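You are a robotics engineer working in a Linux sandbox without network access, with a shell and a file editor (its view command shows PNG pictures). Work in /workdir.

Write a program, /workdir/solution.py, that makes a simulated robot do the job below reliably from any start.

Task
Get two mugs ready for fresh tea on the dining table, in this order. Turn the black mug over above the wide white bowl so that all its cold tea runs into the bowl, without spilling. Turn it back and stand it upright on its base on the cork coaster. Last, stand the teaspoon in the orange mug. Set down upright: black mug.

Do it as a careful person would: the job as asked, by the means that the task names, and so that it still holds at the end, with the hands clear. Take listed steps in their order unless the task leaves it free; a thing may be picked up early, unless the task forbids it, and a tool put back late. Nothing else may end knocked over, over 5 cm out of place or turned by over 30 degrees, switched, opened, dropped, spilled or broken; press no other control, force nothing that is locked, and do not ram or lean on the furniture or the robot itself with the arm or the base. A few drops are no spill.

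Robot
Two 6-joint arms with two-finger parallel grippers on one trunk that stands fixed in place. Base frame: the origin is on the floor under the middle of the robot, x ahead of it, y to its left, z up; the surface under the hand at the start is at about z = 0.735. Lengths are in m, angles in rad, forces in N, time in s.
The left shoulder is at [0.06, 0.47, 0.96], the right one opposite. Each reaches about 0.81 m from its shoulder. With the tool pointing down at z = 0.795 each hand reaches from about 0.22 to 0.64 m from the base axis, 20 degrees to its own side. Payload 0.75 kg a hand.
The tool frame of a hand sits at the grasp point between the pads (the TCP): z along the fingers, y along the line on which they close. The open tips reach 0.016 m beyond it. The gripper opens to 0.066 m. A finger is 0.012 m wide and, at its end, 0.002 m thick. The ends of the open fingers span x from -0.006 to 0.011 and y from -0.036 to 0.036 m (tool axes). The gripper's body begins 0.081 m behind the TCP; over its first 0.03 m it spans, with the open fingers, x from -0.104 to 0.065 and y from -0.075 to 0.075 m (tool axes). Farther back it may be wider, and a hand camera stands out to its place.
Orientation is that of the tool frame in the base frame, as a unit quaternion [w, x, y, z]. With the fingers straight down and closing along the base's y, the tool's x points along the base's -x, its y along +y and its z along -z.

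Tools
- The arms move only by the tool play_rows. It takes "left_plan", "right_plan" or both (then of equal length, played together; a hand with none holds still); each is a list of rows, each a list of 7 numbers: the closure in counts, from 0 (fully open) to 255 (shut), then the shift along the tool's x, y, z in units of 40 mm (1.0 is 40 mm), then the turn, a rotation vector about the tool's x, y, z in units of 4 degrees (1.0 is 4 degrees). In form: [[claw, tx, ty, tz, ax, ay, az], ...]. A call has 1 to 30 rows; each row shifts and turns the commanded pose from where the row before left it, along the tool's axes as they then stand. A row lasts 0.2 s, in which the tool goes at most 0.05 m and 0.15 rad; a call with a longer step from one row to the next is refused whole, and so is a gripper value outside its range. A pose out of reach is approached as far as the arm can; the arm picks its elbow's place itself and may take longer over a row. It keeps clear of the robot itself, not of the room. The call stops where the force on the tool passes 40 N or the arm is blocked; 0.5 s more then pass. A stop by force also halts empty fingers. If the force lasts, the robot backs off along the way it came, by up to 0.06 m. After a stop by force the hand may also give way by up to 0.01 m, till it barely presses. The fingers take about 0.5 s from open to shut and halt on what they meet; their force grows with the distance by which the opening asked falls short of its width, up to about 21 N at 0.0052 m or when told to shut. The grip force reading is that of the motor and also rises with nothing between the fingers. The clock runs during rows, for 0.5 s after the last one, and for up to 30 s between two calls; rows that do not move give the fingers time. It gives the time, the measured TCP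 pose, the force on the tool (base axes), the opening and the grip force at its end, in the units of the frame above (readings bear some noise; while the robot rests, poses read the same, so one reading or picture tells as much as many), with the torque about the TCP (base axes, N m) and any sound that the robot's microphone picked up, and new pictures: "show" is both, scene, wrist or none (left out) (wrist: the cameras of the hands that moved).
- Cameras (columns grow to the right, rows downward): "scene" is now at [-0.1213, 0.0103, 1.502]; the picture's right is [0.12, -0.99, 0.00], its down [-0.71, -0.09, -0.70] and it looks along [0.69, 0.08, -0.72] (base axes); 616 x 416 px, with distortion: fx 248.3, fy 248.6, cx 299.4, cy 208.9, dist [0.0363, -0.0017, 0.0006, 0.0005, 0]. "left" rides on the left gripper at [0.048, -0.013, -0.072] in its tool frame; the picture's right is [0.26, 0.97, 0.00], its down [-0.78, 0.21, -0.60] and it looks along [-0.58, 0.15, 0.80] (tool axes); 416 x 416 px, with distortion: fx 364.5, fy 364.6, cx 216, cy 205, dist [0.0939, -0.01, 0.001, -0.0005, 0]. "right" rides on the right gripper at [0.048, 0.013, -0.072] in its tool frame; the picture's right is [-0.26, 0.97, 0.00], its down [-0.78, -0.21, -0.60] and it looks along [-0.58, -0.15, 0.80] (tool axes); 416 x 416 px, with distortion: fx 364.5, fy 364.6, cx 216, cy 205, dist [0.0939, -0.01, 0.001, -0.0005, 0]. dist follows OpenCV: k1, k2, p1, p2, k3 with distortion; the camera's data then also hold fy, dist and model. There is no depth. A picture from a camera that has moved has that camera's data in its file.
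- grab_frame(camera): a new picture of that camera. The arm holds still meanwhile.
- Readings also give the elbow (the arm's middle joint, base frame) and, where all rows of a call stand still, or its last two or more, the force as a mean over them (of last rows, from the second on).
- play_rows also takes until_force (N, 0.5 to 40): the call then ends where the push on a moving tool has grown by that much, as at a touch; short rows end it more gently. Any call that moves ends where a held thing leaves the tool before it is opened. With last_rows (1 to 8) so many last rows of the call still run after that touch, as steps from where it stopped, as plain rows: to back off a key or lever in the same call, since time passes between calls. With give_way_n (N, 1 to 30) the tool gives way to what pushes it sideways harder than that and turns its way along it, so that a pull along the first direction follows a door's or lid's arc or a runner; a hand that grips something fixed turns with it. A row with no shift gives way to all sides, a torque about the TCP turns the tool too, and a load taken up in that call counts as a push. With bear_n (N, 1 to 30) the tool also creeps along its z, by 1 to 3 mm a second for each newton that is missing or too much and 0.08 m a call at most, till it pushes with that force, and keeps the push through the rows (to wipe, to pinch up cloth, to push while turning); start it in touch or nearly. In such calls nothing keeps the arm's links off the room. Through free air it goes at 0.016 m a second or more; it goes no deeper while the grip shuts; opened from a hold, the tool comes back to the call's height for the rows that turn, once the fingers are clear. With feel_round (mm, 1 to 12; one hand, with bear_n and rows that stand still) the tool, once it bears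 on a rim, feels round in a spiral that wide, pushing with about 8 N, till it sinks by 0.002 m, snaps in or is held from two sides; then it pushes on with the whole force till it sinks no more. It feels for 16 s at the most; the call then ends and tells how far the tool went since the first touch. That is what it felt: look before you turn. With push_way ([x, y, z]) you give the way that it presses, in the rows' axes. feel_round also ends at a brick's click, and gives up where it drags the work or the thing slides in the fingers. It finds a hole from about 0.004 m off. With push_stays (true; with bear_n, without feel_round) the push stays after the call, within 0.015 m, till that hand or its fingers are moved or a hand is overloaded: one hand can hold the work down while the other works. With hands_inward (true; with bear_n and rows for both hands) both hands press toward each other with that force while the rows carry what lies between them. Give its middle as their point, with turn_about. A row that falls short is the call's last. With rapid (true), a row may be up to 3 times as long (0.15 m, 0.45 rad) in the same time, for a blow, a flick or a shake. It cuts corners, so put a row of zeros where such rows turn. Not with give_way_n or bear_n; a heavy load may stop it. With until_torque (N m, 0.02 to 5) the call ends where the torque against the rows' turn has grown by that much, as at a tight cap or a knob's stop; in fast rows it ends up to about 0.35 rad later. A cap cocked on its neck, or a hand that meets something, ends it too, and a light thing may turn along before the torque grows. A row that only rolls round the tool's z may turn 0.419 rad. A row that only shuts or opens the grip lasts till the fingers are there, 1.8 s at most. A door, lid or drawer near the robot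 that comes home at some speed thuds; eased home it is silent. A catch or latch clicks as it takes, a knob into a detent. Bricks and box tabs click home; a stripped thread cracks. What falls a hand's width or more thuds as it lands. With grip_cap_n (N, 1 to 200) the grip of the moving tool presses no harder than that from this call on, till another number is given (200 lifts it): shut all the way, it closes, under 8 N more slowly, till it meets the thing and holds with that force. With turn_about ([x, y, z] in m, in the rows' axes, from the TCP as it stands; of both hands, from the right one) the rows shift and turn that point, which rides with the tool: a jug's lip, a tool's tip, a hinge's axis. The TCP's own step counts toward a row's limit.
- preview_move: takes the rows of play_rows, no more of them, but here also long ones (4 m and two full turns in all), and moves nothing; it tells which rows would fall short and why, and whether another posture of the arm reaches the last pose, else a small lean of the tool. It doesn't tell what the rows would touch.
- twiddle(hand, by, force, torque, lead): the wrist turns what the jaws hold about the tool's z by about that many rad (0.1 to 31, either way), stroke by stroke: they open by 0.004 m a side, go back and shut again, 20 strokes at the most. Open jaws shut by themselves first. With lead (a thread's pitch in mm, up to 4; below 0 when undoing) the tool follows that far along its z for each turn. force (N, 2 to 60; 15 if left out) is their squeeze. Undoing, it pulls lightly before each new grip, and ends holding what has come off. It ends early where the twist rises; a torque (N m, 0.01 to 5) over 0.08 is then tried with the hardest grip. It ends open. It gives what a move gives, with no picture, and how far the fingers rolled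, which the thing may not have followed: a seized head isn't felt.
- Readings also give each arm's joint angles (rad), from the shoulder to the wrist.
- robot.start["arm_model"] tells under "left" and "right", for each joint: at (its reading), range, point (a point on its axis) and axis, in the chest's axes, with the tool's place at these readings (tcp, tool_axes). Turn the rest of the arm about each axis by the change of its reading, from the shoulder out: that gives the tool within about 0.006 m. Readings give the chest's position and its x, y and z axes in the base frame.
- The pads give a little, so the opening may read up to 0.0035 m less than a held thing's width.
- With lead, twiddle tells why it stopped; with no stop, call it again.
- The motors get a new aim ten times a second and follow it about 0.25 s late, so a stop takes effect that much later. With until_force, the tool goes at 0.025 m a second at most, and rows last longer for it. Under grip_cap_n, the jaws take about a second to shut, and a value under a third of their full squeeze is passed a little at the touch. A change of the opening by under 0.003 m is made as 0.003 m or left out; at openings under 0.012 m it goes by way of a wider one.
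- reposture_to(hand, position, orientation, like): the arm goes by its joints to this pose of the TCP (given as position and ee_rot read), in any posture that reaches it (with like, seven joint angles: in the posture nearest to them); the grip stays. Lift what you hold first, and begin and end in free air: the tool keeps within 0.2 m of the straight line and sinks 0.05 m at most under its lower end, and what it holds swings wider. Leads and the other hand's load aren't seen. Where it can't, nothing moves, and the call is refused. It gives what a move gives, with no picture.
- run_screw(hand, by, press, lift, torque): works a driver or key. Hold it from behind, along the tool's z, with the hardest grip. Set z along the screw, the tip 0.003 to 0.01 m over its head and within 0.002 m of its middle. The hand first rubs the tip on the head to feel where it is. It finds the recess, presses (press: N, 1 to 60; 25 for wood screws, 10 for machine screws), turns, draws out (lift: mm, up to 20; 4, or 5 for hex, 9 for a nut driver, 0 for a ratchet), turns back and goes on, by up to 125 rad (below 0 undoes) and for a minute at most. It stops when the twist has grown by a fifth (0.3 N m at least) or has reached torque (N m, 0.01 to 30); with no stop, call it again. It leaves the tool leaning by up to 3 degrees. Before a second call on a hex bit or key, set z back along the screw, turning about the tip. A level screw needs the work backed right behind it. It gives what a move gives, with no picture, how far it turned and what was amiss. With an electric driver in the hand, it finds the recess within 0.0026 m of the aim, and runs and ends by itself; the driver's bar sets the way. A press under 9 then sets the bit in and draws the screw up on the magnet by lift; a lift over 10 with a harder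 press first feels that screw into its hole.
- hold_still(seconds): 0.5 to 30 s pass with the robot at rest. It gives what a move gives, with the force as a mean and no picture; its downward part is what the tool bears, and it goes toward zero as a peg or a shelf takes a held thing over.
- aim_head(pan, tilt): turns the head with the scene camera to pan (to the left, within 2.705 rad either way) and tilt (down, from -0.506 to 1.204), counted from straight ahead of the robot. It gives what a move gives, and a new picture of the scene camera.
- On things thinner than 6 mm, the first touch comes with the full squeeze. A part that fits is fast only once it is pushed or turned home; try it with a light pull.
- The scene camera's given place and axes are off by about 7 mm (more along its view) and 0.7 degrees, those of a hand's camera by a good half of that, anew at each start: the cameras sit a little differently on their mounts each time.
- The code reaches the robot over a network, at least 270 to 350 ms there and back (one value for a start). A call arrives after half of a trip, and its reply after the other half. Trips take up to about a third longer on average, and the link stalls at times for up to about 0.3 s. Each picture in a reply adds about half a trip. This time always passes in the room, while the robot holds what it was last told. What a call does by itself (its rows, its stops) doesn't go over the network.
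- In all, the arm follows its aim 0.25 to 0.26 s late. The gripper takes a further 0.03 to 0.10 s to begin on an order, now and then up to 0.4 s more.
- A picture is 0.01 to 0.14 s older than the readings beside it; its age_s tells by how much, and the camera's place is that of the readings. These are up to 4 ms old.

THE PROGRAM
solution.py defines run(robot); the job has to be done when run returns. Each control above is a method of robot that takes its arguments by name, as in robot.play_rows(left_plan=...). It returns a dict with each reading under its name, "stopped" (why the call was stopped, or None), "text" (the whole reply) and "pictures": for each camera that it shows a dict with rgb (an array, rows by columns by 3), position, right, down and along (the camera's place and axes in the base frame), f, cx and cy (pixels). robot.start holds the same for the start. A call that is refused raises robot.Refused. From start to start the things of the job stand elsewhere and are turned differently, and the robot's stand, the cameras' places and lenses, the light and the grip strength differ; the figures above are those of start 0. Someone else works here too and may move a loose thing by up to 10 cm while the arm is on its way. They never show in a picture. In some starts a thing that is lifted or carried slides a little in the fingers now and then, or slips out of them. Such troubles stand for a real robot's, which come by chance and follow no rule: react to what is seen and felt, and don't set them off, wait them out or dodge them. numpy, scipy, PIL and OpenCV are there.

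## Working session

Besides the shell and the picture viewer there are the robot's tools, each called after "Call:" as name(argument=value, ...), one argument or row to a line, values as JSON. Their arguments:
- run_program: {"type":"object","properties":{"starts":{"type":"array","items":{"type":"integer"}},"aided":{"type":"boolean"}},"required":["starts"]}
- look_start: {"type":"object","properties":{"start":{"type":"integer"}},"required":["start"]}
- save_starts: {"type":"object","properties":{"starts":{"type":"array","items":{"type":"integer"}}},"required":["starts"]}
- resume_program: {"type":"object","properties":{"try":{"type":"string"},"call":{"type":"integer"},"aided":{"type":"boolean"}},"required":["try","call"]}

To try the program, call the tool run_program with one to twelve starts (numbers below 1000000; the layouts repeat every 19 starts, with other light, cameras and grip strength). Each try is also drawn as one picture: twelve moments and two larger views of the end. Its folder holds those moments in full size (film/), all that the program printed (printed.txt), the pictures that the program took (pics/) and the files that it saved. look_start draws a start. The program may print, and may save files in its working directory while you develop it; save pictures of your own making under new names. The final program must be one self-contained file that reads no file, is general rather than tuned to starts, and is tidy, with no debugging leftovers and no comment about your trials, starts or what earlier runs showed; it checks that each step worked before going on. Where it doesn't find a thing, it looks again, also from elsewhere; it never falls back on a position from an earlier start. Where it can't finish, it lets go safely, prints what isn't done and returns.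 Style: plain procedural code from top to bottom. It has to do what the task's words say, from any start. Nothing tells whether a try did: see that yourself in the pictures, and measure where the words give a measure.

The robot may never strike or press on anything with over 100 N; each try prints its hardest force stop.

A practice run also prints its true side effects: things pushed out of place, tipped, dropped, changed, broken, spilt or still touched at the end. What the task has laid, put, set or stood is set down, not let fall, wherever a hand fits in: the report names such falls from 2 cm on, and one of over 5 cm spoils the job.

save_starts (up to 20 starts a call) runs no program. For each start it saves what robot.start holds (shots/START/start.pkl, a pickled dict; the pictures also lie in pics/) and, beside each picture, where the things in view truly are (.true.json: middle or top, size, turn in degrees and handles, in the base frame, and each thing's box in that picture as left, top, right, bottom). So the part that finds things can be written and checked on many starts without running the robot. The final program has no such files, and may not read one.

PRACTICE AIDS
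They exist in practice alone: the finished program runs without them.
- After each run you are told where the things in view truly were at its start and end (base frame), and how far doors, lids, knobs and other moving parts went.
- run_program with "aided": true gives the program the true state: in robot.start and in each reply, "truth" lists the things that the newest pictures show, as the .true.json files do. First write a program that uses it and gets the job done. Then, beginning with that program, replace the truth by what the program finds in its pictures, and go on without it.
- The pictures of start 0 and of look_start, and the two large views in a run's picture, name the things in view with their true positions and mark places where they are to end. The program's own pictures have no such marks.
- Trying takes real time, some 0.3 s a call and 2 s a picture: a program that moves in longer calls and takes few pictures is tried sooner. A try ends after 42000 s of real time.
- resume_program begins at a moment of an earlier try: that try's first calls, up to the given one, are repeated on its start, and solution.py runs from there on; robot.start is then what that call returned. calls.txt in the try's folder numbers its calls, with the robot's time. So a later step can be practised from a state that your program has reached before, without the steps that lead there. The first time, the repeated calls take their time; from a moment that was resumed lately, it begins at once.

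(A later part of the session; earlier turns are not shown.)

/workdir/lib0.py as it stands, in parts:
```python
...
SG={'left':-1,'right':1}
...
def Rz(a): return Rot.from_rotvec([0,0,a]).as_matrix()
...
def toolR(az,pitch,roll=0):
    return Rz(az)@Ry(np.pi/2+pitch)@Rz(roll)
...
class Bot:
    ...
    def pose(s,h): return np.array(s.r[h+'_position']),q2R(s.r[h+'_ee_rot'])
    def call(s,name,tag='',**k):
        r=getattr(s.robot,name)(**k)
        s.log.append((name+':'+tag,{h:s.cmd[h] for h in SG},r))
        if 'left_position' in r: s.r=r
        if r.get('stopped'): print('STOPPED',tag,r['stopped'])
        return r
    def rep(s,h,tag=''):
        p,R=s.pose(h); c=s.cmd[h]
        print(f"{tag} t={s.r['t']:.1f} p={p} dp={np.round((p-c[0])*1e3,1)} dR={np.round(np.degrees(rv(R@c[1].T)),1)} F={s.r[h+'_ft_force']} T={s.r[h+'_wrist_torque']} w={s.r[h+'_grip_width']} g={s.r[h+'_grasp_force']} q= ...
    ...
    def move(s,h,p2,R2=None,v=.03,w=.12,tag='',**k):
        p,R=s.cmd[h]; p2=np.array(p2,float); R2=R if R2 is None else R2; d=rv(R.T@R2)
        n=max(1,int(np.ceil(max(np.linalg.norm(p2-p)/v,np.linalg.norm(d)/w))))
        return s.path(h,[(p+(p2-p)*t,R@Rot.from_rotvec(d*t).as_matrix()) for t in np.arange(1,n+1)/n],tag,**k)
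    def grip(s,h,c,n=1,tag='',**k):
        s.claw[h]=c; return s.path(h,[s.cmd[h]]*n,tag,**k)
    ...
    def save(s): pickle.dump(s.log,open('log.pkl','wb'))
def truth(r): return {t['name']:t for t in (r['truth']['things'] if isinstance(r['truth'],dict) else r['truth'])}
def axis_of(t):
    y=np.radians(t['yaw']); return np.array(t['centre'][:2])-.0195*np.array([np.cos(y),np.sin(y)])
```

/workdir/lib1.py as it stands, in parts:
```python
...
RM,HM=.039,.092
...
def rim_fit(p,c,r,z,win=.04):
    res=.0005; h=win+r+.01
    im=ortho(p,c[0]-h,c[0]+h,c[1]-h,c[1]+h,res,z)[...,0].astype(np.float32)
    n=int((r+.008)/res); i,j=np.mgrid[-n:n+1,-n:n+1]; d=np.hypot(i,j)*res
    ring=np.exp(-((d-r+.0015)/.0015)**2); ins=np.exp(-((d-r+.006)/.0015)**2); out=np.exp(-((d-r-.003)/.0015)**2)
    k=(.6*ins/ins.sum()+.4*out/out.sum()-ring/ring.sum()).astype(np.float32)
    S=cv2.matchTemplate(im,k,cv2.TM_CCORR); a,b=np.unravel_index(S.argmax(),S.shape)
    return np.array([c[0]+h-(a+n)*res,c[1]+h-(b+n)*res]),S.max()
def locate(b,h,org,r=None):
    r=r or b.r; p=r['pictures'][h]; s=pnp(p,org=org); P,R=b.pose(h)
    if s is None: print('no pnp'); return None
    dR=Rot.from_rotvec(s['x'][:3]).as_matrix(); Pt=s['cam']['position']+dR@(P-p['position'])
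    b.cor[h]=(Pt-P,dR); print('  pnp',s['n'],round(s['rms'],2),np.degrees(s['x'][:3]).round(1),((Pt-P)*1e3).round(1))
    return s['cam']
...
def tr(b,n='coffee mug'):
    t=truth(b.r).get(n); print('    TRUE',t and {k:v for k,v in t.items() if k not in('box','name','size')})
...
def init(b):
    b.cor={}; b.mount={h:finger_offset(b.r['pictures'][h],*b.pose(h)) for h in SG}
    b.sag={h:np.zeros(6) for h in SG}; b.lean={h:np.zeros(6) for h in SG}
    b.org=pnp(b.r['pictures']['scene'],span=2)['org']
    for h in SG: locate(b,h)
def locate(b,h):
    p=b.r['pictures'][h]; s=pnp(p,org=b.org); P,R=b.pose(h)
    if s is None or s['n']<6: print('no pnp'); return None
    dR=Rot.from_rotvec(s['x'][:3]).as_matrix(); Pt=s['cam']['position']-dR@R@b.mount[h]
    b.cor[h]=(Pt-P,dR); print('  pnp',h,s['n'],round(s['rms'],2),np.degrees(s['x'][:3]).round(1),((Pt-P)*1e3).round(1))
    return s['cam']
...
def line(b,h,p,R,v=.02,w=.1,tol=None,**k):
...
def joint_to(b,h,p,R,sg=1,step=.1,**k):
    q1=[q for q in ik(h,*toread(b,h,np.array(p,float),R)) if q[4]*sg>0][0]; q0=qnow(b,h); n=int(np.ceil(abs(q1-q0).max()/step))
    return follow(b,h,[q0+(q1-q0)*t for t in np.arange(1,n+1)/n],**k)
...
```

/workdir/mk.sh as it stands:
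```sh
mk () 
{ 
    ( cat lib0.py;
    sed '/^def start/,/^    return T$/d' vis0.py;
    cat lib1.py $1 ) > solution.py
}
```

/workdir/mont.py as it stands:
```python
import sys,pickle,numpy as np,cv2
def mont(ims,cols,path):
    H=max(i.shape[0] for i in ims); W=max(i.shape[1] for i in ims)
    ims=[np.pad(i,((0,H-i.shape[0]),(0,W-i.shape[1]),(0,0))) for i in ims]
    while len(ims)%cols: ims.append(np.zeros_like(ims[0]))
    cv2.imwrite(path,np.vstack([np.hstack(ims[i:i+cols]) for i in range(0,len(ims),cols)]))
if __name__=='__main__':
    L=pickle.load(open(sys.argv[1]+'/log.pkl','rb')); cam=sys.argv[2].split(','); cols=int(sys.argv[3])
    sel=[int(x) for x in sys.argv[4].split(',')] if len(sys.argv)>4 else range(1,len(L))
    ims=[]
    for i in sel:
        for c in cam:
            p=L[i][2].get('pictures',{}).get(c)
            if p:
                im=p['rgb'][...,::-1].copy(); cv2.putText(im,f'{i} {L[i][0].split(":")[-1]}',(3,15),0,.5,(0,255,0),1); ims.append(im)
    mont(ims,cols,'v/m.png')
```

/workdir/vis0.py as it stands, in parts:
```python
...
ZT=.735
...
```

```bash
cd /workdir; sed -E "s/, 'foot_top_z.*//; s/ F=.* w=/ w=/; s/ dR=.* w=/ w=/; s/ q=.*//; s/ g=.*//; s/ t=[0-9.]+//; s/'//g" runs/004_start0/printed.txt | awk '/TRUE/{printf "%s\n",$0;next} /line/{if(NR<22)print;next} /=====/{print;next} /^(shut|lift|tilt|down)/{printf "%s",$0;next}' | cut -c1-170
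```

```text
===== 48 0.02 0.012
  line  [-0.  -0.4  0.4]
  line  [ 0.6 -0.2  1.8] [ 0.6 -0.5  1.5] [-0.  -0.5  1.1]
    TRUE {centre: [0.44, 0.146, 0.781], yaw: -170.0, tilt: 0
shut p=[0.4937 0.1553 0.818 ] dp=[ 2.9 -4.4 11.7] w=0.0116    TRUE {centre: [0.439, 0.15, 0.783], yaw: -173.0, tilt: 3
  line  [ -5.1   4.  -16.5]
  line  [ 1.8 -1.   1.9]
lift p=[0.4957 0.1546 0.8805] dp=[ -4.7   1.5 -24.1] w=0.0065    TRUE {centre: [0.445, 0.131, 0.842], yaw: -159.0, tilt: 14
  line  [-1.2  0.2 -0.9]
tilt p=[0.4925 0.1559 0.8764] dp=[ -2.    0.3 -20.9] w=0.0065    TRUE {centre: [0.465, 0.135, 0.818], yaw: -158.0, tilt: 32
  line  [ 2.1 -1.4  7.6]
  line  [ 4.4  0.6 12.6]
down p=[0.4981 0.1563 0.8249] dp=[ 4.1 -2.3 16.7] w=0.0065    TRUE {centre: [0.446, 0.131, 0.788], yaw: -158.0, tilt: 14
    TRUE {centre: [0.454, 0.119, 0.781], yaw: -147.0, tilt: 0
===== 48 0.027 0.014
    TRUE {centre: [0.453, 0.122, 0.783], yaw: -148.0, tilt: 3
shut p=[0.5053 0.1306 0.8116] dp=[ 5.9 -6.6 25.3] w=0.0167    TRUE {centre: [0.456, 0.124, 0.785], yaw: -148.0, tilt: 5
lift p=[0.5066 0.132  0.8698] dp=[ -4.5   3.2 -27. ] w=0.0082    TRUE {centre: [0.461, 0.103, 0.842], yaw: -128.0, tilt: 18
tilt p=[0.504  0.1328 0.8688] dp=[ -2.6   1.2 -22.5] w=0.008    TRUE {centre: [0.477, 0.106, 0.822], yaw: -129.0, tilt: 34
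down p=[0.5129 0.1301 0.8183] dp=[ 4.4 -1.4 15.5] w=0.008    TRUE {centre: [0.466, 0.099, 0.794], yaw: -127.0, tilt: 20
    TRUE {centre: [0.465, 0.097, 0.781], yaw: -133.0, tilt: 0
===== 55 0.025 0.011
    TRUE {centre: [0.465, 0.097, 0.781], yaw: -133.0, tilt: 0
shut p=[0.512  0.1147 0.8123] dp=[ 0.5 -1.5  4.9] w=0.0104    TRUE {centre: [0.464, 0.101, 0.782], yaw: -137.0, tilt: 2
lift p=[0.5137 0.1151 0.876 ] dp=[ -5.1   3.  -27.6] w=0.0084    TRUE {centre: [0.468, 0.092, 0.843], yaw: -129.0, tilt: 8
tilt p=[0.5119 0.1146 0.8736] dp=[ -3.    2.1 -24.5] w=0.0084    TRUE {centre: [0.486, 0.095, 0.822], yaw: -127.0, tilt: 31
down p=[0.5166 0.1151 0.818 ] dp=[ 3.5 -1.2 13.6] w=0.0082    TRUE {centre: [0.47, 0.091, 0.787], yaw: -128.0, tilt: 9
    TRUE {centre: [0.471, 0.088, 0.781], yaw: -130.0, tilt: 0
===== 62 0.027 0.009
    TRUE {centre: [0.471, 0.088, 0.781], yaw: -130.0, tilt: 0
shut p=[0.5178 0.1087 0.8124] dp=[ 0.1 -1.6  4.1] w=0.0082    TRUE {centre: [0.469, 0.092, 0.782], yaw: -135.0, tilt: 2
lift p=[0.5178 0.1091 0.8743] dp=[ -4.8   2.8 -29.1] w=0.0072    TRUE {centre: [0.472, 0.087, 0.841], yaw: -131.0, tilt: 6
tilt p=[0.5147 0.1069 0.8736] dp=[ -2.9   2.7 -25.1] w=0.0072    TRUE {centre: [0.489, 0.088, 0.822], yaw: -128.0, tilt: 31
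down p=[0.5204 0.1089 0.8159] dp=[ 2.3 -0.  12.5] w=0.0072    TRUE {centre: [0.474, 0.086, 0.785], yaw: -131.0, tilt: 5
    TRUE {centre: [0.475, 0.086, 0.781], yaw: -130.0, tilt: 0
===== 40 0.02 0.014
    TRUE {centre: [0.475, 0.087, 0.781], yaw: -130.0, tilt: 0
shut p=[0.5229 0.1033 0.8225] dp=[ 10.3 -13.   41.7] w=0.0139    TRUE {centre: [0.475, 0.089, 0.783], yaw: -132.0, tilt: 3
lift p=[0.5226 0.1059 0.8759] dp=[ -6.4   1.1 -28.5] w=0.0078    TRUE {centre: [0.487, 0.074, 0.827], yaw: -117.0, tilt: 15
tilt p=[0.523  0.1062 0.8782] dp=[ -3.1   1.3 -24.7] w=0.0072    TRUE {centre: [0.511, 0.075, 0.819], yaw: -114.0, tilt: 38
down p=[0.5345 0.1043 0.8308] dp=[ 5.9  0.1 17.7] w=0.0061    TRUE {centre: [0.494, 0.064, 0.792], yaw: -112.0, tilt: 16
    TRUE {centre: [0.5, 0.062, 0.781], yaw: -111.0, tilt: 0
===== 70 0.027 0.006
    TRUE {centre: [0.5, 0.062, 0.781], yaw: -111.0, tilt: 0
shut p=[0.5414 0.0877 0.8111] dp=[ 2.7 -2.1  5.9] w=0.0065    TRUE {centre: [0.497, 0.065, 0.782], yaw: -116.0, tilt: 1
lift p=[0.5412 0.0868 0.8747] dp=[ -4.1   2.2 -32.9] w=0.0063    TRUE {centre: [0.499, 0.064, 0.843], yaw: -116.0, tilt: 5
tilt p=[0.5397 0.0873 0.8724] dp=[ -2.9   3.  -29.8] w=0.0061    TRUE {centre: [0.516, 0.067, 0.824], yaw: -113.0, tilt: 30
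down p=[0.5449 0.0885 0.8146] dp=[ 2.3 -0.8  9.6] w=0.0055    TRUE {centre: [0.503, 0.062, 0.785], yaw: -113.0, tilt: 5
    TRUE {centre: [0.505, 0.06, 0.781], yaw: -113.0, tilt: 0
===== 55 0.033 0.012
    TRUE {centre: [0.506, 0.077, 0.785], yaw: -112.0, tilt: 5
shut p=[0.5548 0.0883 0.813 ] dp=[ -1.3   3.5 -14.4] w=0.0093    TRUE {centre: [0.518, 0.062, 0.79], yaw: -96.0, tilt: 11
lift p=[0.5457 0.0826 0.8667] dp=[ -5.    0.5 -28.2] w=0.0089    TRUE {centre: [0.51, 0.056, 0.841], yaw: -96.0, tilt: 13
tilt p=[0.5484 0.0839 0.8662] dp=[ -4.8   0.7 -29. ] w=0.0087    TRUE {centre: [0.528, 0.059, 0.826], yaw: -98.0, tilt: 32
down p=[0.554  0.0843 0.8143] dp=[ 4.7  0.7 15.9] w=0.0082    TRUE {centre: [0.518, 0.056, 0.792], yaw: -93.0, tilt: 15
    TRUE {centre: [0.523, 0.045, 0.781], yaw: -87.0, tilt: 0
```

```bash
cd /workdir; python3 - <<'E'
import pickle,cv2,numpy as np
from mont import mont
L=pickle.load(open('runs/004_start0/log.pkl','rb'))
I=[i for i,(n,c,r) in enumerate(L) if i and 'left' in r.get('pictures',{})]
print(len(I))
a=[]
for v in (0,1,3,5):
    for k in (0,1,2,3):
        i=I[v*7+k]; im=cv2.resize(L[i][2]['pictures']['left']['rgb'][...,::-1],(300,300),interpolation=cv2.INTER_AREA); cv2.putText(im,f'{v} {k}',(3,15),0,.5,(0,255,0),1); a.append(im)
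    a.append(cv2.resize(L[i][2]['pictures']['scene']['rgb'][140:280,190:330,::-1],(300,300),interpolation=cv2.INTER_CUBIC))
mont(a,5,'v/m.png')
E
```

```text
49
```

View /workdir/v/m.png

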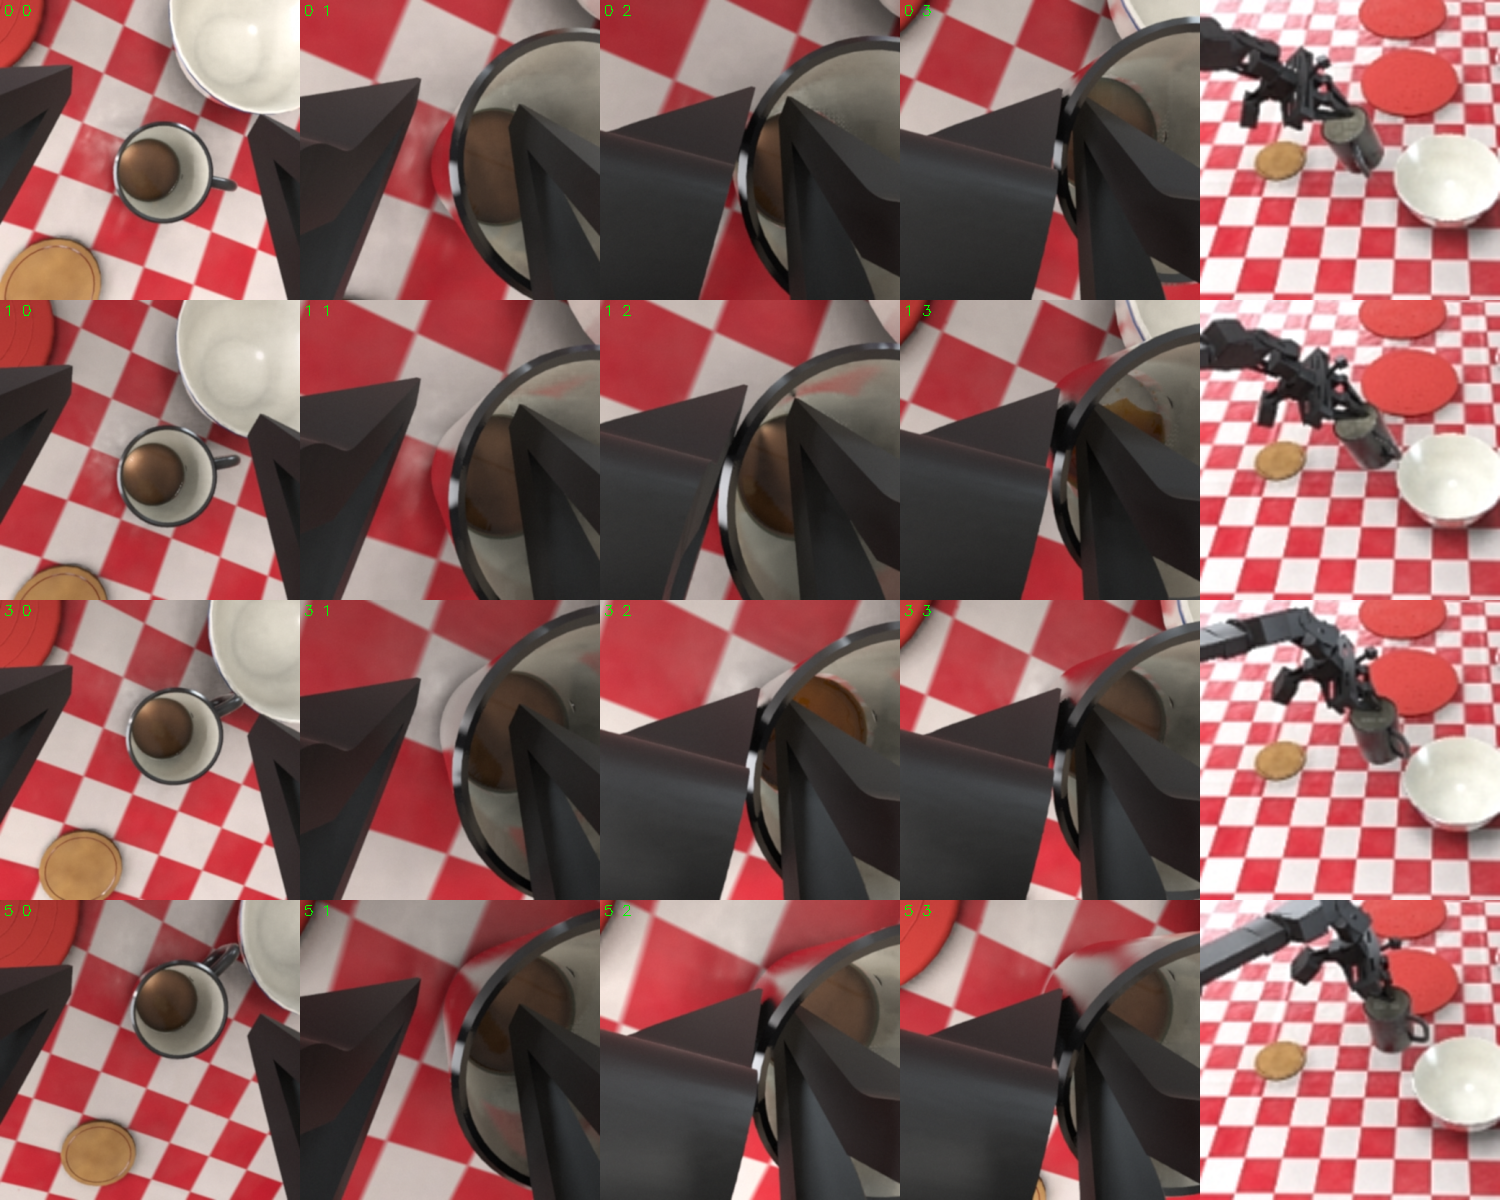

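```bash
cd /workdir; cat >> lib1.py <<'E'
def handle_grasp(c,yaw,th,u,w):
    R=toolR(yaw+np.pi,th,np.pi); tip=np.array([c[0]+u*np.cos(yaw),c[1]+u*np.sin(yaw),ZT+w])
    return tip-R@[.0025,0,.016],R
def relpose(b,h):
    t=truth(b.r).get('coffee mug')
    if not t: print('   no truth'); return
    P,R=b.pose(h); P=P+b.cor[h][0]; R=b.cor[h][1]@R
    c=R.T@(np.array(t['centre'])+[.003,.006,0]-P); hd=R.T@(np.array(t['handles'][0])+[.003,.006,0]-P)
    print('    in hand: centre',(c*1e3).round(),'handle',(hd*1e3).round(),'tilt',t['tilt'],'yaw',t['yaw'],'w',b.r[h+'_grip_width'],'low',t['foot_top_z'][0])
E
cat > e4.py <<'E'
def run(robot):
    b=Bot(robot); h='left'
    try:
        init(b)
        b.move('right',[.27,-.42,1.12],toolR(0,np.pi/2),v=.045)
        b.call('aim_head',pan=0.0,tilt=.87)
        first=True
        for thd,u,w in ((30,.046,.064),(30,.044,.056),(30,.052,.068),(38,.046,.056),(30,.044,.070)):
            t=truth(b.r)['coffee mug']; c=axis_of(t); yaw=np.radians(t['yaw']); th=np.radians(thd); print('=====',thd,u,w)
            p,R=handle_grasp(c,yaw,th,u,w); f=np.array([-np.cos(yaw),-np.sin(yaw),0]); pre=p-.02*f+[0,0,.09]
            if first: joint_to(b,h,pre,R); b.grip(h,0,1,show='both'); first=False
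            else: line(b,h,pre,R,show='both')
            cam=locate(b,h); c2,s=rim_fit(cam,c,RM,ZT+HM); print(c,c2,s)
            p,R=handle_grasp(c2,yaw,th,u,w); b.claw[h]=80
            line(b,h,p-.02*f+[0,0,.015],R,tol=.003); line(b,h,p,R,v=.008,tol=.0015,show='both'); b.rep(h,'at'); relpose(b,h)
            b.grip(h,255,3,show='both'); relpose(b,h)
            line(b,h,p+[0,0,.03],R,v=.008); line(b,h,p+[0,0,.08],R,v=.01,tol=.003,show='both'); relpose(b,h)
            for a in (.6,-.6):
                line(b,h,p+[0,0,.12],R@Rz(a),show='both'); relpose(b,h)
            line(b,h,p+[0,0,.03],R,v=.012); line(b,h,p+[0,0,-.003],R,v=.005,learn=False,show='both'); relpose(b,h)
            b.grip(h,80,2); b.sag[h][:]=0
            line(b,h,p-.02*f+[0,0,.015],R,v=.01); b.claw[h]=0; line(b,h,pre,R,show='both'); tr(b)
    finally:
        b.save()
E
. mk.sh; mk e4.py; python3 -c "import solution"
```

```text
(no output)
```

Call:
run_program(
  starts=[7],
  aided=true,
)

```text
start 7: the program ran to its end; ended at 178 s after 99 calls; force stops 1, the hardest at 40 N; side effects: none; picture: runs/005_start7/film.png
truly, at the start (base frame, m): coffee mug middle [0.311, 0.125, 0.781], turned 106.0 degrees; noodle bowl middle [0.498, 0.035, 0.773], turned 0.0 degrees; cork coaster middle [0.63, 0.262, 0.738], turned 176.0 degrees; teaspoon middle [0.353, -0.274, 0.74], turned -56.0 degrees; autumn mug middle [0.537, -0.208, 0.788], turned -164.0 degrees; plastic box lid middle [0.625, -0.425, 0.988], turned 130.0 degrees; oilcloth clip middle [0.232, -0.38, 0.723], turned 90.0 degrees
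truly, at the end (base frame, m): coffee mug middle [0.312, 0.153, 0.781], turned 104.0 degrees; noodle bowl middle [0.498, 0.035, 0.773], turned 0.0 degrees; cork coaster middle [0.63, 0.262, 0.738], turned 176.0 degrees; teaspoon middle [0.353, -0.274, 0.74], turned -56.0 degrees; autumn mug middle [0.537, -0.208, 0.788], turned -164.0 degrees; plastic tub middle [0.445, -0.51, 0.805], turned 90.0 degrees; plastic box lid middle [0.625, -0.425, 0.988], turned 130.0 degrees; oilcloth clip middle [0.232, -0.38, 0.723], turned 90.0 degrees
35695
  line  [1.5 0.5 5.2] [ 1.4  0.7 -1.9]
  line  [ 1.5 -1.5 -2.5] [-2.9 -1.  -1.7] [0.8 1.  1. ] [ 1.5 -0.2  3.6] [-2.1  1.3 -3.2]
at t=120.9 p=[0.2938 0.1947 0.7925] dp=[-0.2  0.9  5.1] dR=[-0.  -0.8  0. ] F=[-6.7, 4.5, 7.6] T=[-0.32, -0.02, 0.08] w=0.0449 g=0.2 q=[ 31.  24. 144. 122.  44.  15.]
    in hand: centre [20. -6. 48.] handle [-8. -6.  4.] tilt 0 yaw 102.0 w 0.0449 low 0.735
    in hand: centre [20. -3. 48.] handle [-8. -2.  4.] tilt 0 yaw 104.0 w 0.0066 low 0.735
  line  [-2.7  1.5 -5.2]
  line  [-0.3 -1.6  1.3]
    in hand: centre [ 7. -3. 53.] handle [-7. -2.  2.] tilt 16 yaw 103.0 w 0.0066 low 0.793
  line  [0.2 1.1 2.1]
    in hand: centre [ 2.  1. 53.] handle [-9. -4.  2.] tilt 35 yaw 85.0 w 0.0066 low 0.812
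  line  [ 1.6 -2.1  2.9]
    in hand: centre [ 1. -3. 53.] handle [-6. -0.  1.] tilt 38 yaw 114.0 w 0.0066 low 0.81
  line  [0.  0.6 0.6]
  line  [ 4.2 -0.8 -0.3]
    in hand: centre [19. -4. 46.] handle [-7. -3.  1.] tilt 1 yaw 104.0 w 0.0063 low 0.735
  line  [-3.8  0.7 -0.8]
  line  [2.2 1.6 0.8]
    TRUE {'centre': [0.31, 0.155, 0.781], 'yaw': 104.0, 'tilt': 0, 'foot_top_z': [0.735, 0.827], 'handles': [[0.298, 0.205, 0.787]]}
===== 30 0.044 0.07
  line  [-1.4 -1.2 -0.2]
  pnp left 14 1.22 [ 0.4 -0.2  0.5] [-0.3 15.6  3.1]
[0.3147 0.1361] [0.3137 0.1486] 64.33255
  line  [ 1.2 -0.8 -1.1]
  line  [ 3.4 -0.3  1. ] [-1.8  1.9 -2.2] [-1.9  0.6 -2. ] [ 0.5 -2.3  2.3] [2.2 0.5 1.4]
at t=154.5 p=[0.3021 0.1912 0.8089] dp=[-1.6  0.5 -2.1] dR=[ 0.5 -0.2 -0.5] F=[4.8, -3.6, -9.1] T=[-0.28, -0.05, -0.12] w=0.0449 g=0.0 q=[ 29.  26. 146. 128.  55.   8.]
    in hand: centre [-3.  0. 56.] handle [-24.  -0.   9.] tilt 0 yaw 104.0 w 0.0449 low 0.735
    in hand: centre [-3.  0. 56.] handle [-23.  -0.   9.] tilt 0 yaw 104.0 w 0.0106 low 0.735
  line  [-4.6  1.8 -6. ]
  line  [-0.7 -0.2  2. ]
    in hand: centre [-12.  -1.  52.] handle [-19.  -2.   1.] tilt 16 yaw 103.0 w 0.0106 low 0.796
  line  [2.  0.6 0.4]
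    in hand: centre [-15.  -0.  51.] handle [-18.  -1.  -1.] tilt 36 yaw 97.0 w 0.0106 low 0.819
  line  [ 0.4 -0.2  4.4]
    in hand: centre [-17.   1.  48.] handle [-15.   1.  -3.] tilt 40 yaw 108.0 w 0.0106 low 0.821
  line  [-2.   1.5 -2.5]
  line  [ 3.6 -1.   3.8]
    in hand: centre [-3.  0. 56.] handle [-22.  -1.   8.] tilt 0 yaw 104.0 w 0.0106 low 0.735
  line  [-2.9  1.1 -0.2]
  line  [ 2.3 -0.4  1.5]
    TRUE {'centre': [0.312, 0.153, 0.781], 'yaw': 104.0, 'tilt': 0, 'foot_top_z': [0.735, 0.827], 'handles': [[0.3, 0.203, 0.787]]}
```

```bash
cd /workdir; grep -v "line\|^\[\|TRUE" runs/005_start7/printed.txt | head -34 | cut -c1-190; python3 - <<'E'
import pickle,cv2,numpy as np
from mont import mont
L=pickle.load(open('runs/005_start7/log.pkl','rb'))
I=[i for i,(n,c,r) in enumerate(L) if i and 'left' in r.get('pictures',{})]
print(len(I))
a=[]
for v in (0,1,4):
    for k in (0,1,2,3):
        i=I[v*8+k]; im=cv2.resize(L[i][2]['pictures']['left']['rgb'][...,::-1],(300,300),interpolation=cv2.INTER_AREA); cv2.putText(im,f'{v} {k}',(3,15),0,.5,(0,255,0),1); a.append(im)
    a.append(cv2.resize(L[i][2]['pictures']['scene']['rgb'][160:320,140:300,::-1],(300,300),interpolation=cv2.INTER_CUBIC))
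mont(a,5,'v/m.png')
E
```

```text
  pnp left 57 0.45 [-0.8 -0.1 -0. ] [-3.2 10.3  3.6]
  pnp right 58 0.53 [-0.3 -0.6  2.9] [ 1.8 12.5 -2.4]
===== 30 0.046 0.064
  pnp left 13 0.5 [ 0.2 -0.2  0.6] [-0.9 15.4  2.6]
at t=15.7 p=[0.2969 0.1633 0.8008] dp=[ 4.2 -3.7  6.3] dR=[-0.9 -0.6 -0.1] F=[3.8, -2.2, 4.9] T=[0.36, 0.09, 0.04] w=0.0449 g=0.2 q=[ 36.  28. 144. 138.  54.   7.]
    in hand: centre [ 6. -4. 55.] handle [-14.  -4.   8.] tilt 0 yaw 106.0 w 0.0449 low 0.735
    in hand: centre [ 6. -2. 55.] handle [-14.  -1.   7.] tilt 0 yaw 108.0 w 0.0076 low 0.735
    in hand: centre [-9. -2. 49.] handle [-10.  -3.  -3.] tilt 21 yaw 106.0 w 0.0073 low 0.787
    in hand: centre [-9. -2. 49.] handle [-11.  -2.  -3.] tilt 40 yaw 101.0 w 0.0073 low 0.817
    in hand: centre [-8.  0. 48.] handle [-9. -0. -3.] tilt 38 yaw 110.0 w 0.0073 low 0.819
    in hand: centre [ 4.  0. 53.] handle [-12.  -1.   4.] tilt 5 yaw 105.0 w 0.0069 low 0.734
===== 30 0.044 0.056
  pnp left 13 0.43 [ 0.3 -0.4  0.5] [-1.4 15.   3.5]
at t=52.2 p=[0.2998 0.1586 0.7908] dp=[ 2.9 -2.7  7. ] dR=[-0.8 -0.8 -0.3] F=[-4.3, 1.5, 7.4] T=[-0.36, -0.1, 0.04] w=0.0449 g=0.1 q=[ 36.  30. 142. 138.  53.   7.]
    in hand: centre [13. -4. 48.] handle [-8. -4.  1.] tilt 0 yaw 106.0 w 0.0449 low 0.735
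    in hand: centre [14. -3. 47.] handle [-7. -2.  0.] tilt 0 yaw 108.0 w 0.0059 low 0.735
    in hand: centre [ 4. -3. 51.] handle [-7. -2.  0.] tilt 11 yaw 107.0 w 0.0059 low 0.797
    in hand: centre [ 0.  3. 50.] handle [-9. -2. -0.] tilt 34 yaw 91.0 w 0.0059 low 0.818
    in hand: centre [-2. -5. 50.] handle [-6. -0. -1.] tilt 36 yaw 117.0 w 0.0059 low 0.813
    in hand: centre [ 7. -2. 50.] handle [-7. -1. -0.] tilt 5 yaw 108.0 w 0.0059 low 0.734
===== 30 0.052 0.068
  pnp left 14 0.56 [ 0.4 -0.3  0.6] [-0.5 14.5  3.6]
at t=86.0 p=[0.3081 0.1653 0.8055] dp=[ 4.1 -3.2  6.2] dR=[-0.5 -0.8 -0.3] F=[4.5, -1.8, 6.5] T=[0.4, 0.04, -0.08] w=0.0455 g=0.0 q=[ 34.  28. 142. 133.  53.   9.]
    in hand: centre [ 3. -1. 62.] handle [-17.  -1.  15.] tilt 0 yaw 105.0 w 0.0455 low 0.735
    in hand: centre [ 3. -1. 62.] handle [-17.  -0.  14.] tilt 0 yaw 105.0 w 0.0106 low 0.735
    in hand: centre [-20.  -2.  51.] handle [-11.  -2.  -0.] tilt 34 yaw 104.0 w 0.0106 low 0.772
    in hand: centre [-21.  -3.  50.] handle [-12.  -2.  -0.] tilt 48 yaw 107.0 w 0.0106 low 0.807
    in hand: centre [-21.  -1.  50.] handle [-10.  -1.  -0.] tilt 47 yaw 102.0 w 0.0106 low 0.809
STOPPED  stopped in row 8 (left hand): the force on the tool passed its limit at 40 N (the readings are from after the stop); the commanded pose is now the measured one
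    in hand: centre [-16.   5.  44.] handle [-0. -1. -6.] tilt 37 yaw 98.0 w 0.0056 low 0.728
===== 38 0.046 0.056
  pnp left 7 0.18 [ 0.  -0.5  0.7] [-1.  14.2  2.9]
at t=120.9 p=[0.2938 0.1947 0.7925] dp=[-0.2  0.9  5.1] dR=[-0.  -0.8  0. ] F=[-6.7, 4.5, 7.6] T=[-0.32, -0.02, 0.08] w=0.0449 g=0.2 q=[ 31.  24. 144. 122.  44.  15.]
    in hand: centre [20. -6. 48.] handle [-8. -6.  4.] tilt 0 yaw 102.0 w 0.0449 low 0.735
40
```

View /workdir/v/m.png

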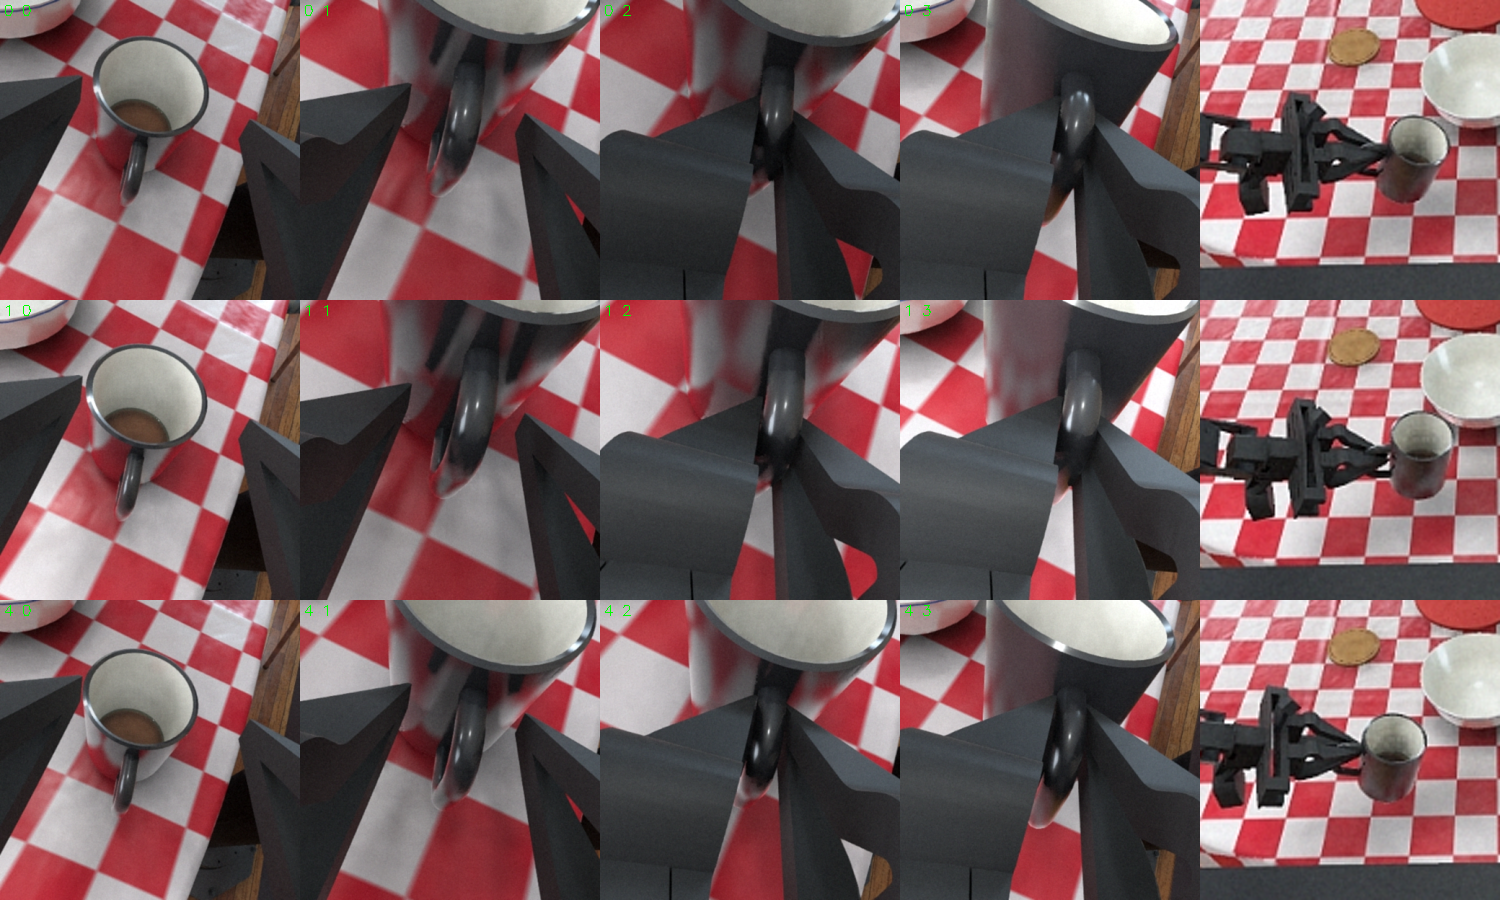

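```bash
cd /workdir; cat > e5.py <<'E'
def run(robot):
    b=Bot(robot)
    try:
        init(b); T=truth(robot.start); D=np.radians
        b.cor={h:(np.zeros(3),np.eye(3)) for h in SG}
        joint_to(b,'right',[.27,-.45,1.15],toolR(0,np.pi/2)); joint_to(b,'left',[.27,.47,1.15],toolR(0,np.pi/2))
        b.call('aim_head',pan=0.0,tilt=.87)
        for p,az,th,roll,sg in (([.36,.15,1.0],0,100,0,1),([.36,.15,.95],-40,110,0,1),([.42,.15,.95],-80,90,90,1),([.42,.15,.95],-80,65,180,1),([.34,.12,.93],-120,65,180,1),([.55,.25,.93],-60,65,180,1),
              ([.48,.0,1.0],-75,45,180,1),([.48,.0,1.0],-75,15,180,1),([.48,.0,1.0],-75,15,240,1),([.48,.0,1.0],-75,15,180,1),([.42,.15,.95],-80,65,180,1),([.36,.15,.95],-40,110,0,1)):
            joint_to(b,'left',p,toolR(D(az),D(th),D(roll)),sg,step=.13,show='wrist')
        joint_to(b,'left',[.27,.47,1.15],toolR(0,np.pi/2),step=.13)
        for p,az,th,roll,sg in (([.34,-.25,1.0],0,105,0,1),([.36,-.25,.93],0,120,0,1),([.36,-.25,.93],90,120,0,1),([.34,-.25,.93],160,120,0,1),([.36,-.25,.93],-80,120,0,1),
              ([.5,-.2,1.02],0,90,0,1),([.55,-.2,1.02],-5,60,0,1),([.55,-.2,1.0],-5,40,0,1),([.55,-.2,1.0],-5,40,-90,1),([.36,-.25,.93],0,120,0,1)):
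            joint_to(b,'right',p,toolR(D(az),D(th),D(roll)),sg,step=.13,show='wrist')
    finally:
        b.save()
E
. mk.sh; mk e5.py; python3 -c "import solution"
```

```text
(no output)
```

Call:
run_program(
  starts=[12,16,1,11],
  aided=true,
)

```text
start 12: the program ran to its end; ended at 102 s after 29 calls; force stops 0; side effects: none; picture: runs/006_start12/film.png
truly, at the start (base frame, m): coffee mug middle [0.357, 0.144, 0.781], turned -110.0 degrees; noodle bowl middle [0.551, -0.001, 0.773], turned -79.0 degrees; cork coaster middle [0.508, 0.393, 0.738], turned 173.0 degrees; teaspoon middle [0.318, -0.136, 0.74], turned 94.0 degrees; autumn mug middle [0.588, -0.239, 0.788], turned -130.0 degrees; plastic box lid middle [0.625, -0.375, 0.988], turned 130.0 degrees; oilcloth clip middle [0.232, -0.33, 0.723], turned 90.0 degrees; plastic tub middle [0.445, -0.46, 0.805], turned 90.0 degrees
truly, at the end (base frame, m): coffee mug middle [0.357, 0.144, 0.781], turned -110.0 degrees; noodle bowl middle [0.551, -0.001, 0.773], turned -79.0 degrees; cork coaster middle [0.508, 0.393, 0.738], turned 173.0 degrees; teaspoon middle [0.318, -0.136, 0.74], turned 94.0 degrees; autumn mug middle [0.588, -0.239, 0.788], turned -130.0 degrees; oilcloth clip middle [0.232, -0.33, 0.723], turned 90.0 degrees; plastic tub middle [0.445, -0.46, 0.805], turned 90.0 degrees; plastic box lid middle [0.625, -0.375, 0.988], turned 130.0 degrees; steel roasting pan middle [0.71, -0.475, 0.937], turned 130.0 degrees; copper roasting pan middle [0.71, -0.475, 0.859], turned 130.0 degrees; black roasting pan middle [0.71, -0.475, 0.786], turned 130.0 degrees
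  pnp left 67 0.56 [ 3.5 -3.9  4.2] [-4.2  1.2  0.8]
  pnp right 44 0.41 [ 0.2  3.2 -0.3] [-6.7 -4.   4.8]

start 16: the program ran to its end; ended at 105 s after 29 calls; force stops 0; side effects: none; picture: runs/006_start16/film.png
truly, at the start (base frame, m): coffee mug middle [0.327, 0.145, 0.781], turned 38.0 degrees; noodle bowl middle [0.537, -0.027, 0.773], turned -73.0 degrees; cork coaster middle [0.576, 0.194, 0.738], turned -93.0 degrees; teaspoon middle [0.357, -0.176, 0.74], turned 173.0 degrees; autumn mug middle [0.506, -0.233, 0.788], turned -85.0 degrees; oilcloth clip middle [0.232, -0.38, 0.723], turned 90.0 degrees; plastic box lid middle [0.625, -0.425, 0.988], turned 130.0 degrees
truly, at the end (base frame, m): coffee mug middle [0.327, 0.145, 0.781], turned 38.0 degrees; noodle bowl middle [0.537, -0.027, 0.773], turned -73.0 degrees; cork coaster middle [0.576, 0.194, 0.738], turned -93.0 degrees; teaspoon middle [0.357, -0.176, 0.74], turned 173.0 degrees; autumn mug middle [0.506, -0.233, 0.788], turned -85.0 degrees; oilcloth clip middle [0.232, -0.38, 0.723], turned 90.0 degrees; plastic tub middle [0.445, -0.51, 0.805], turned 90.0 degrees; plastic box lid middle [0.625, -0.425, 0.988], turned 130.0 degrees; steel roasting pan middle [0.71, -0.525, 0.937], turned 130.0 degrees
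  pnp left 94 0.35 [ 4.7 -1.5  1.1] [-5.9 10.4  8.1]
  pnp right 49 0.7 [ 2.3 -0.1 -2.8] [-17.1  13.    2.9]

start 1: the program ran to its end; ended at 106 s after 29 calls; force stops 0; side effects: none; picture: runs/006_start1/film.png
truly, at the start (base frame, m): coffee mug middle [0.477, 0.201, 0.781], turned -50.0 degrees; noodle bowl middle [0.435, -0.007, 0.773], turned 1.0 degrees; cork coaster middle [0.621, 0.27, 0.738], turned 110.0 degrees; teaspoon middle [0.371, -0.232, 0.74], turned -29.0 degrees; autumn mug middle [0.527, -0.172, 0.788], turned 16.0 degrees; oilcloth clip middle [0.232, -0.38, 0.723], turned 90.0 degrees; plastic box lid middle [0.625, -0.425, 0.988], turned 130.0 degrees
truly, at the end (base frame, m): coffee mug middle [0.477, 0.201, 0.781], turned -50.0 degrees; noodle bowl middle [0.435, -0.007, 0.773], turned 1.0 degrees; cork coaster middle [0.621, 0.27, 0.738], turned 110.0 degrees; teaspoon middle [0.371, -0.232, 0.74], turned -29.0 degrees; autumn mug middle [0.527, -0.172, 0.788], turned 16.0 degrees; oilcloth clip middle [0.232, -0.38, 0.723], turned 90.0 degrees; plastic tub middle [0.445, -0.51, 0.805], turned 90.0 degrees; plastic box lid middle [0.625, -0.425, 0.988], turned 130.0 degrees; steel roasting pan middle [0.71, -0.525, 0.937], turned 130.0 degrees
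  pnp left 63 0.41 [ 0.6 -3.3 -1.8] [ -4.3 -12.8   0.8]
  pnp right 51 0.45 [1.1 3.2 3.4] [ -4.3 -11.7   5.3]

start 11: the program ran to its end; ended at 103 s after 29 calls; force stops 0; side effects: none; picture: runs/006_start11/film.png
truly, at the start (base frame, m): coffee mug middle [0.399, 0.207, 0.781], turned -73.0 degrees; noodle bowl middle [0.412, 0.005, 0.773], turned 80.0 degrees; cork coaster middle [0.665, 0.261, 0.738], turned 25.0 degrees; teaspoon middle [0.395, -0.279, 0.74], turned 3.0 degrees; autumn mug middle [0.577, -0.235, 0.788], turned 24.0 degrees; plastic box lid middle [0.625, -0.425, 0.988], turned 130.0 degrees; oilcloth clip middle [0.232, -0.38, 0.723], turned 90.0 degrees
truly, at the end (base frame, m): coffee mug middle [0.399, 0.207, 0.781], turned -73.0 degrees; noodle bowl middle [0.412, 0.005, 0.773], turned 80.0 degrees; cork coaster middle [0.665, 0.261, 0.738], turned 25.0 degrees; teaspoon middle [0.395, -0.279, 0.74], turned 3.0 degrees; autumn mug middle [0.577, -0.235, 0.788], turned 24.0 degrees; oilcloth clip middle [0.232, -0.38, 0.723], turned 90.0 degrees; plastic tub middle [0.445, -0.51, 0.805], turned 90.0 degrees; plastic box lid middle [0.625, -0.425, 0.988], turned 130.0 degrees; steel roasting pan middle [0.71, -0.525, 0.937], turned 130.0 degrees
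  pnp left 66 0.4 [-3.  -0.8  3. ] [  7.8 -19.    9.9]
  pnp right 59 0.52 [-3.  -2.7 -0. ] [17.7 -8.2  1.3]
```

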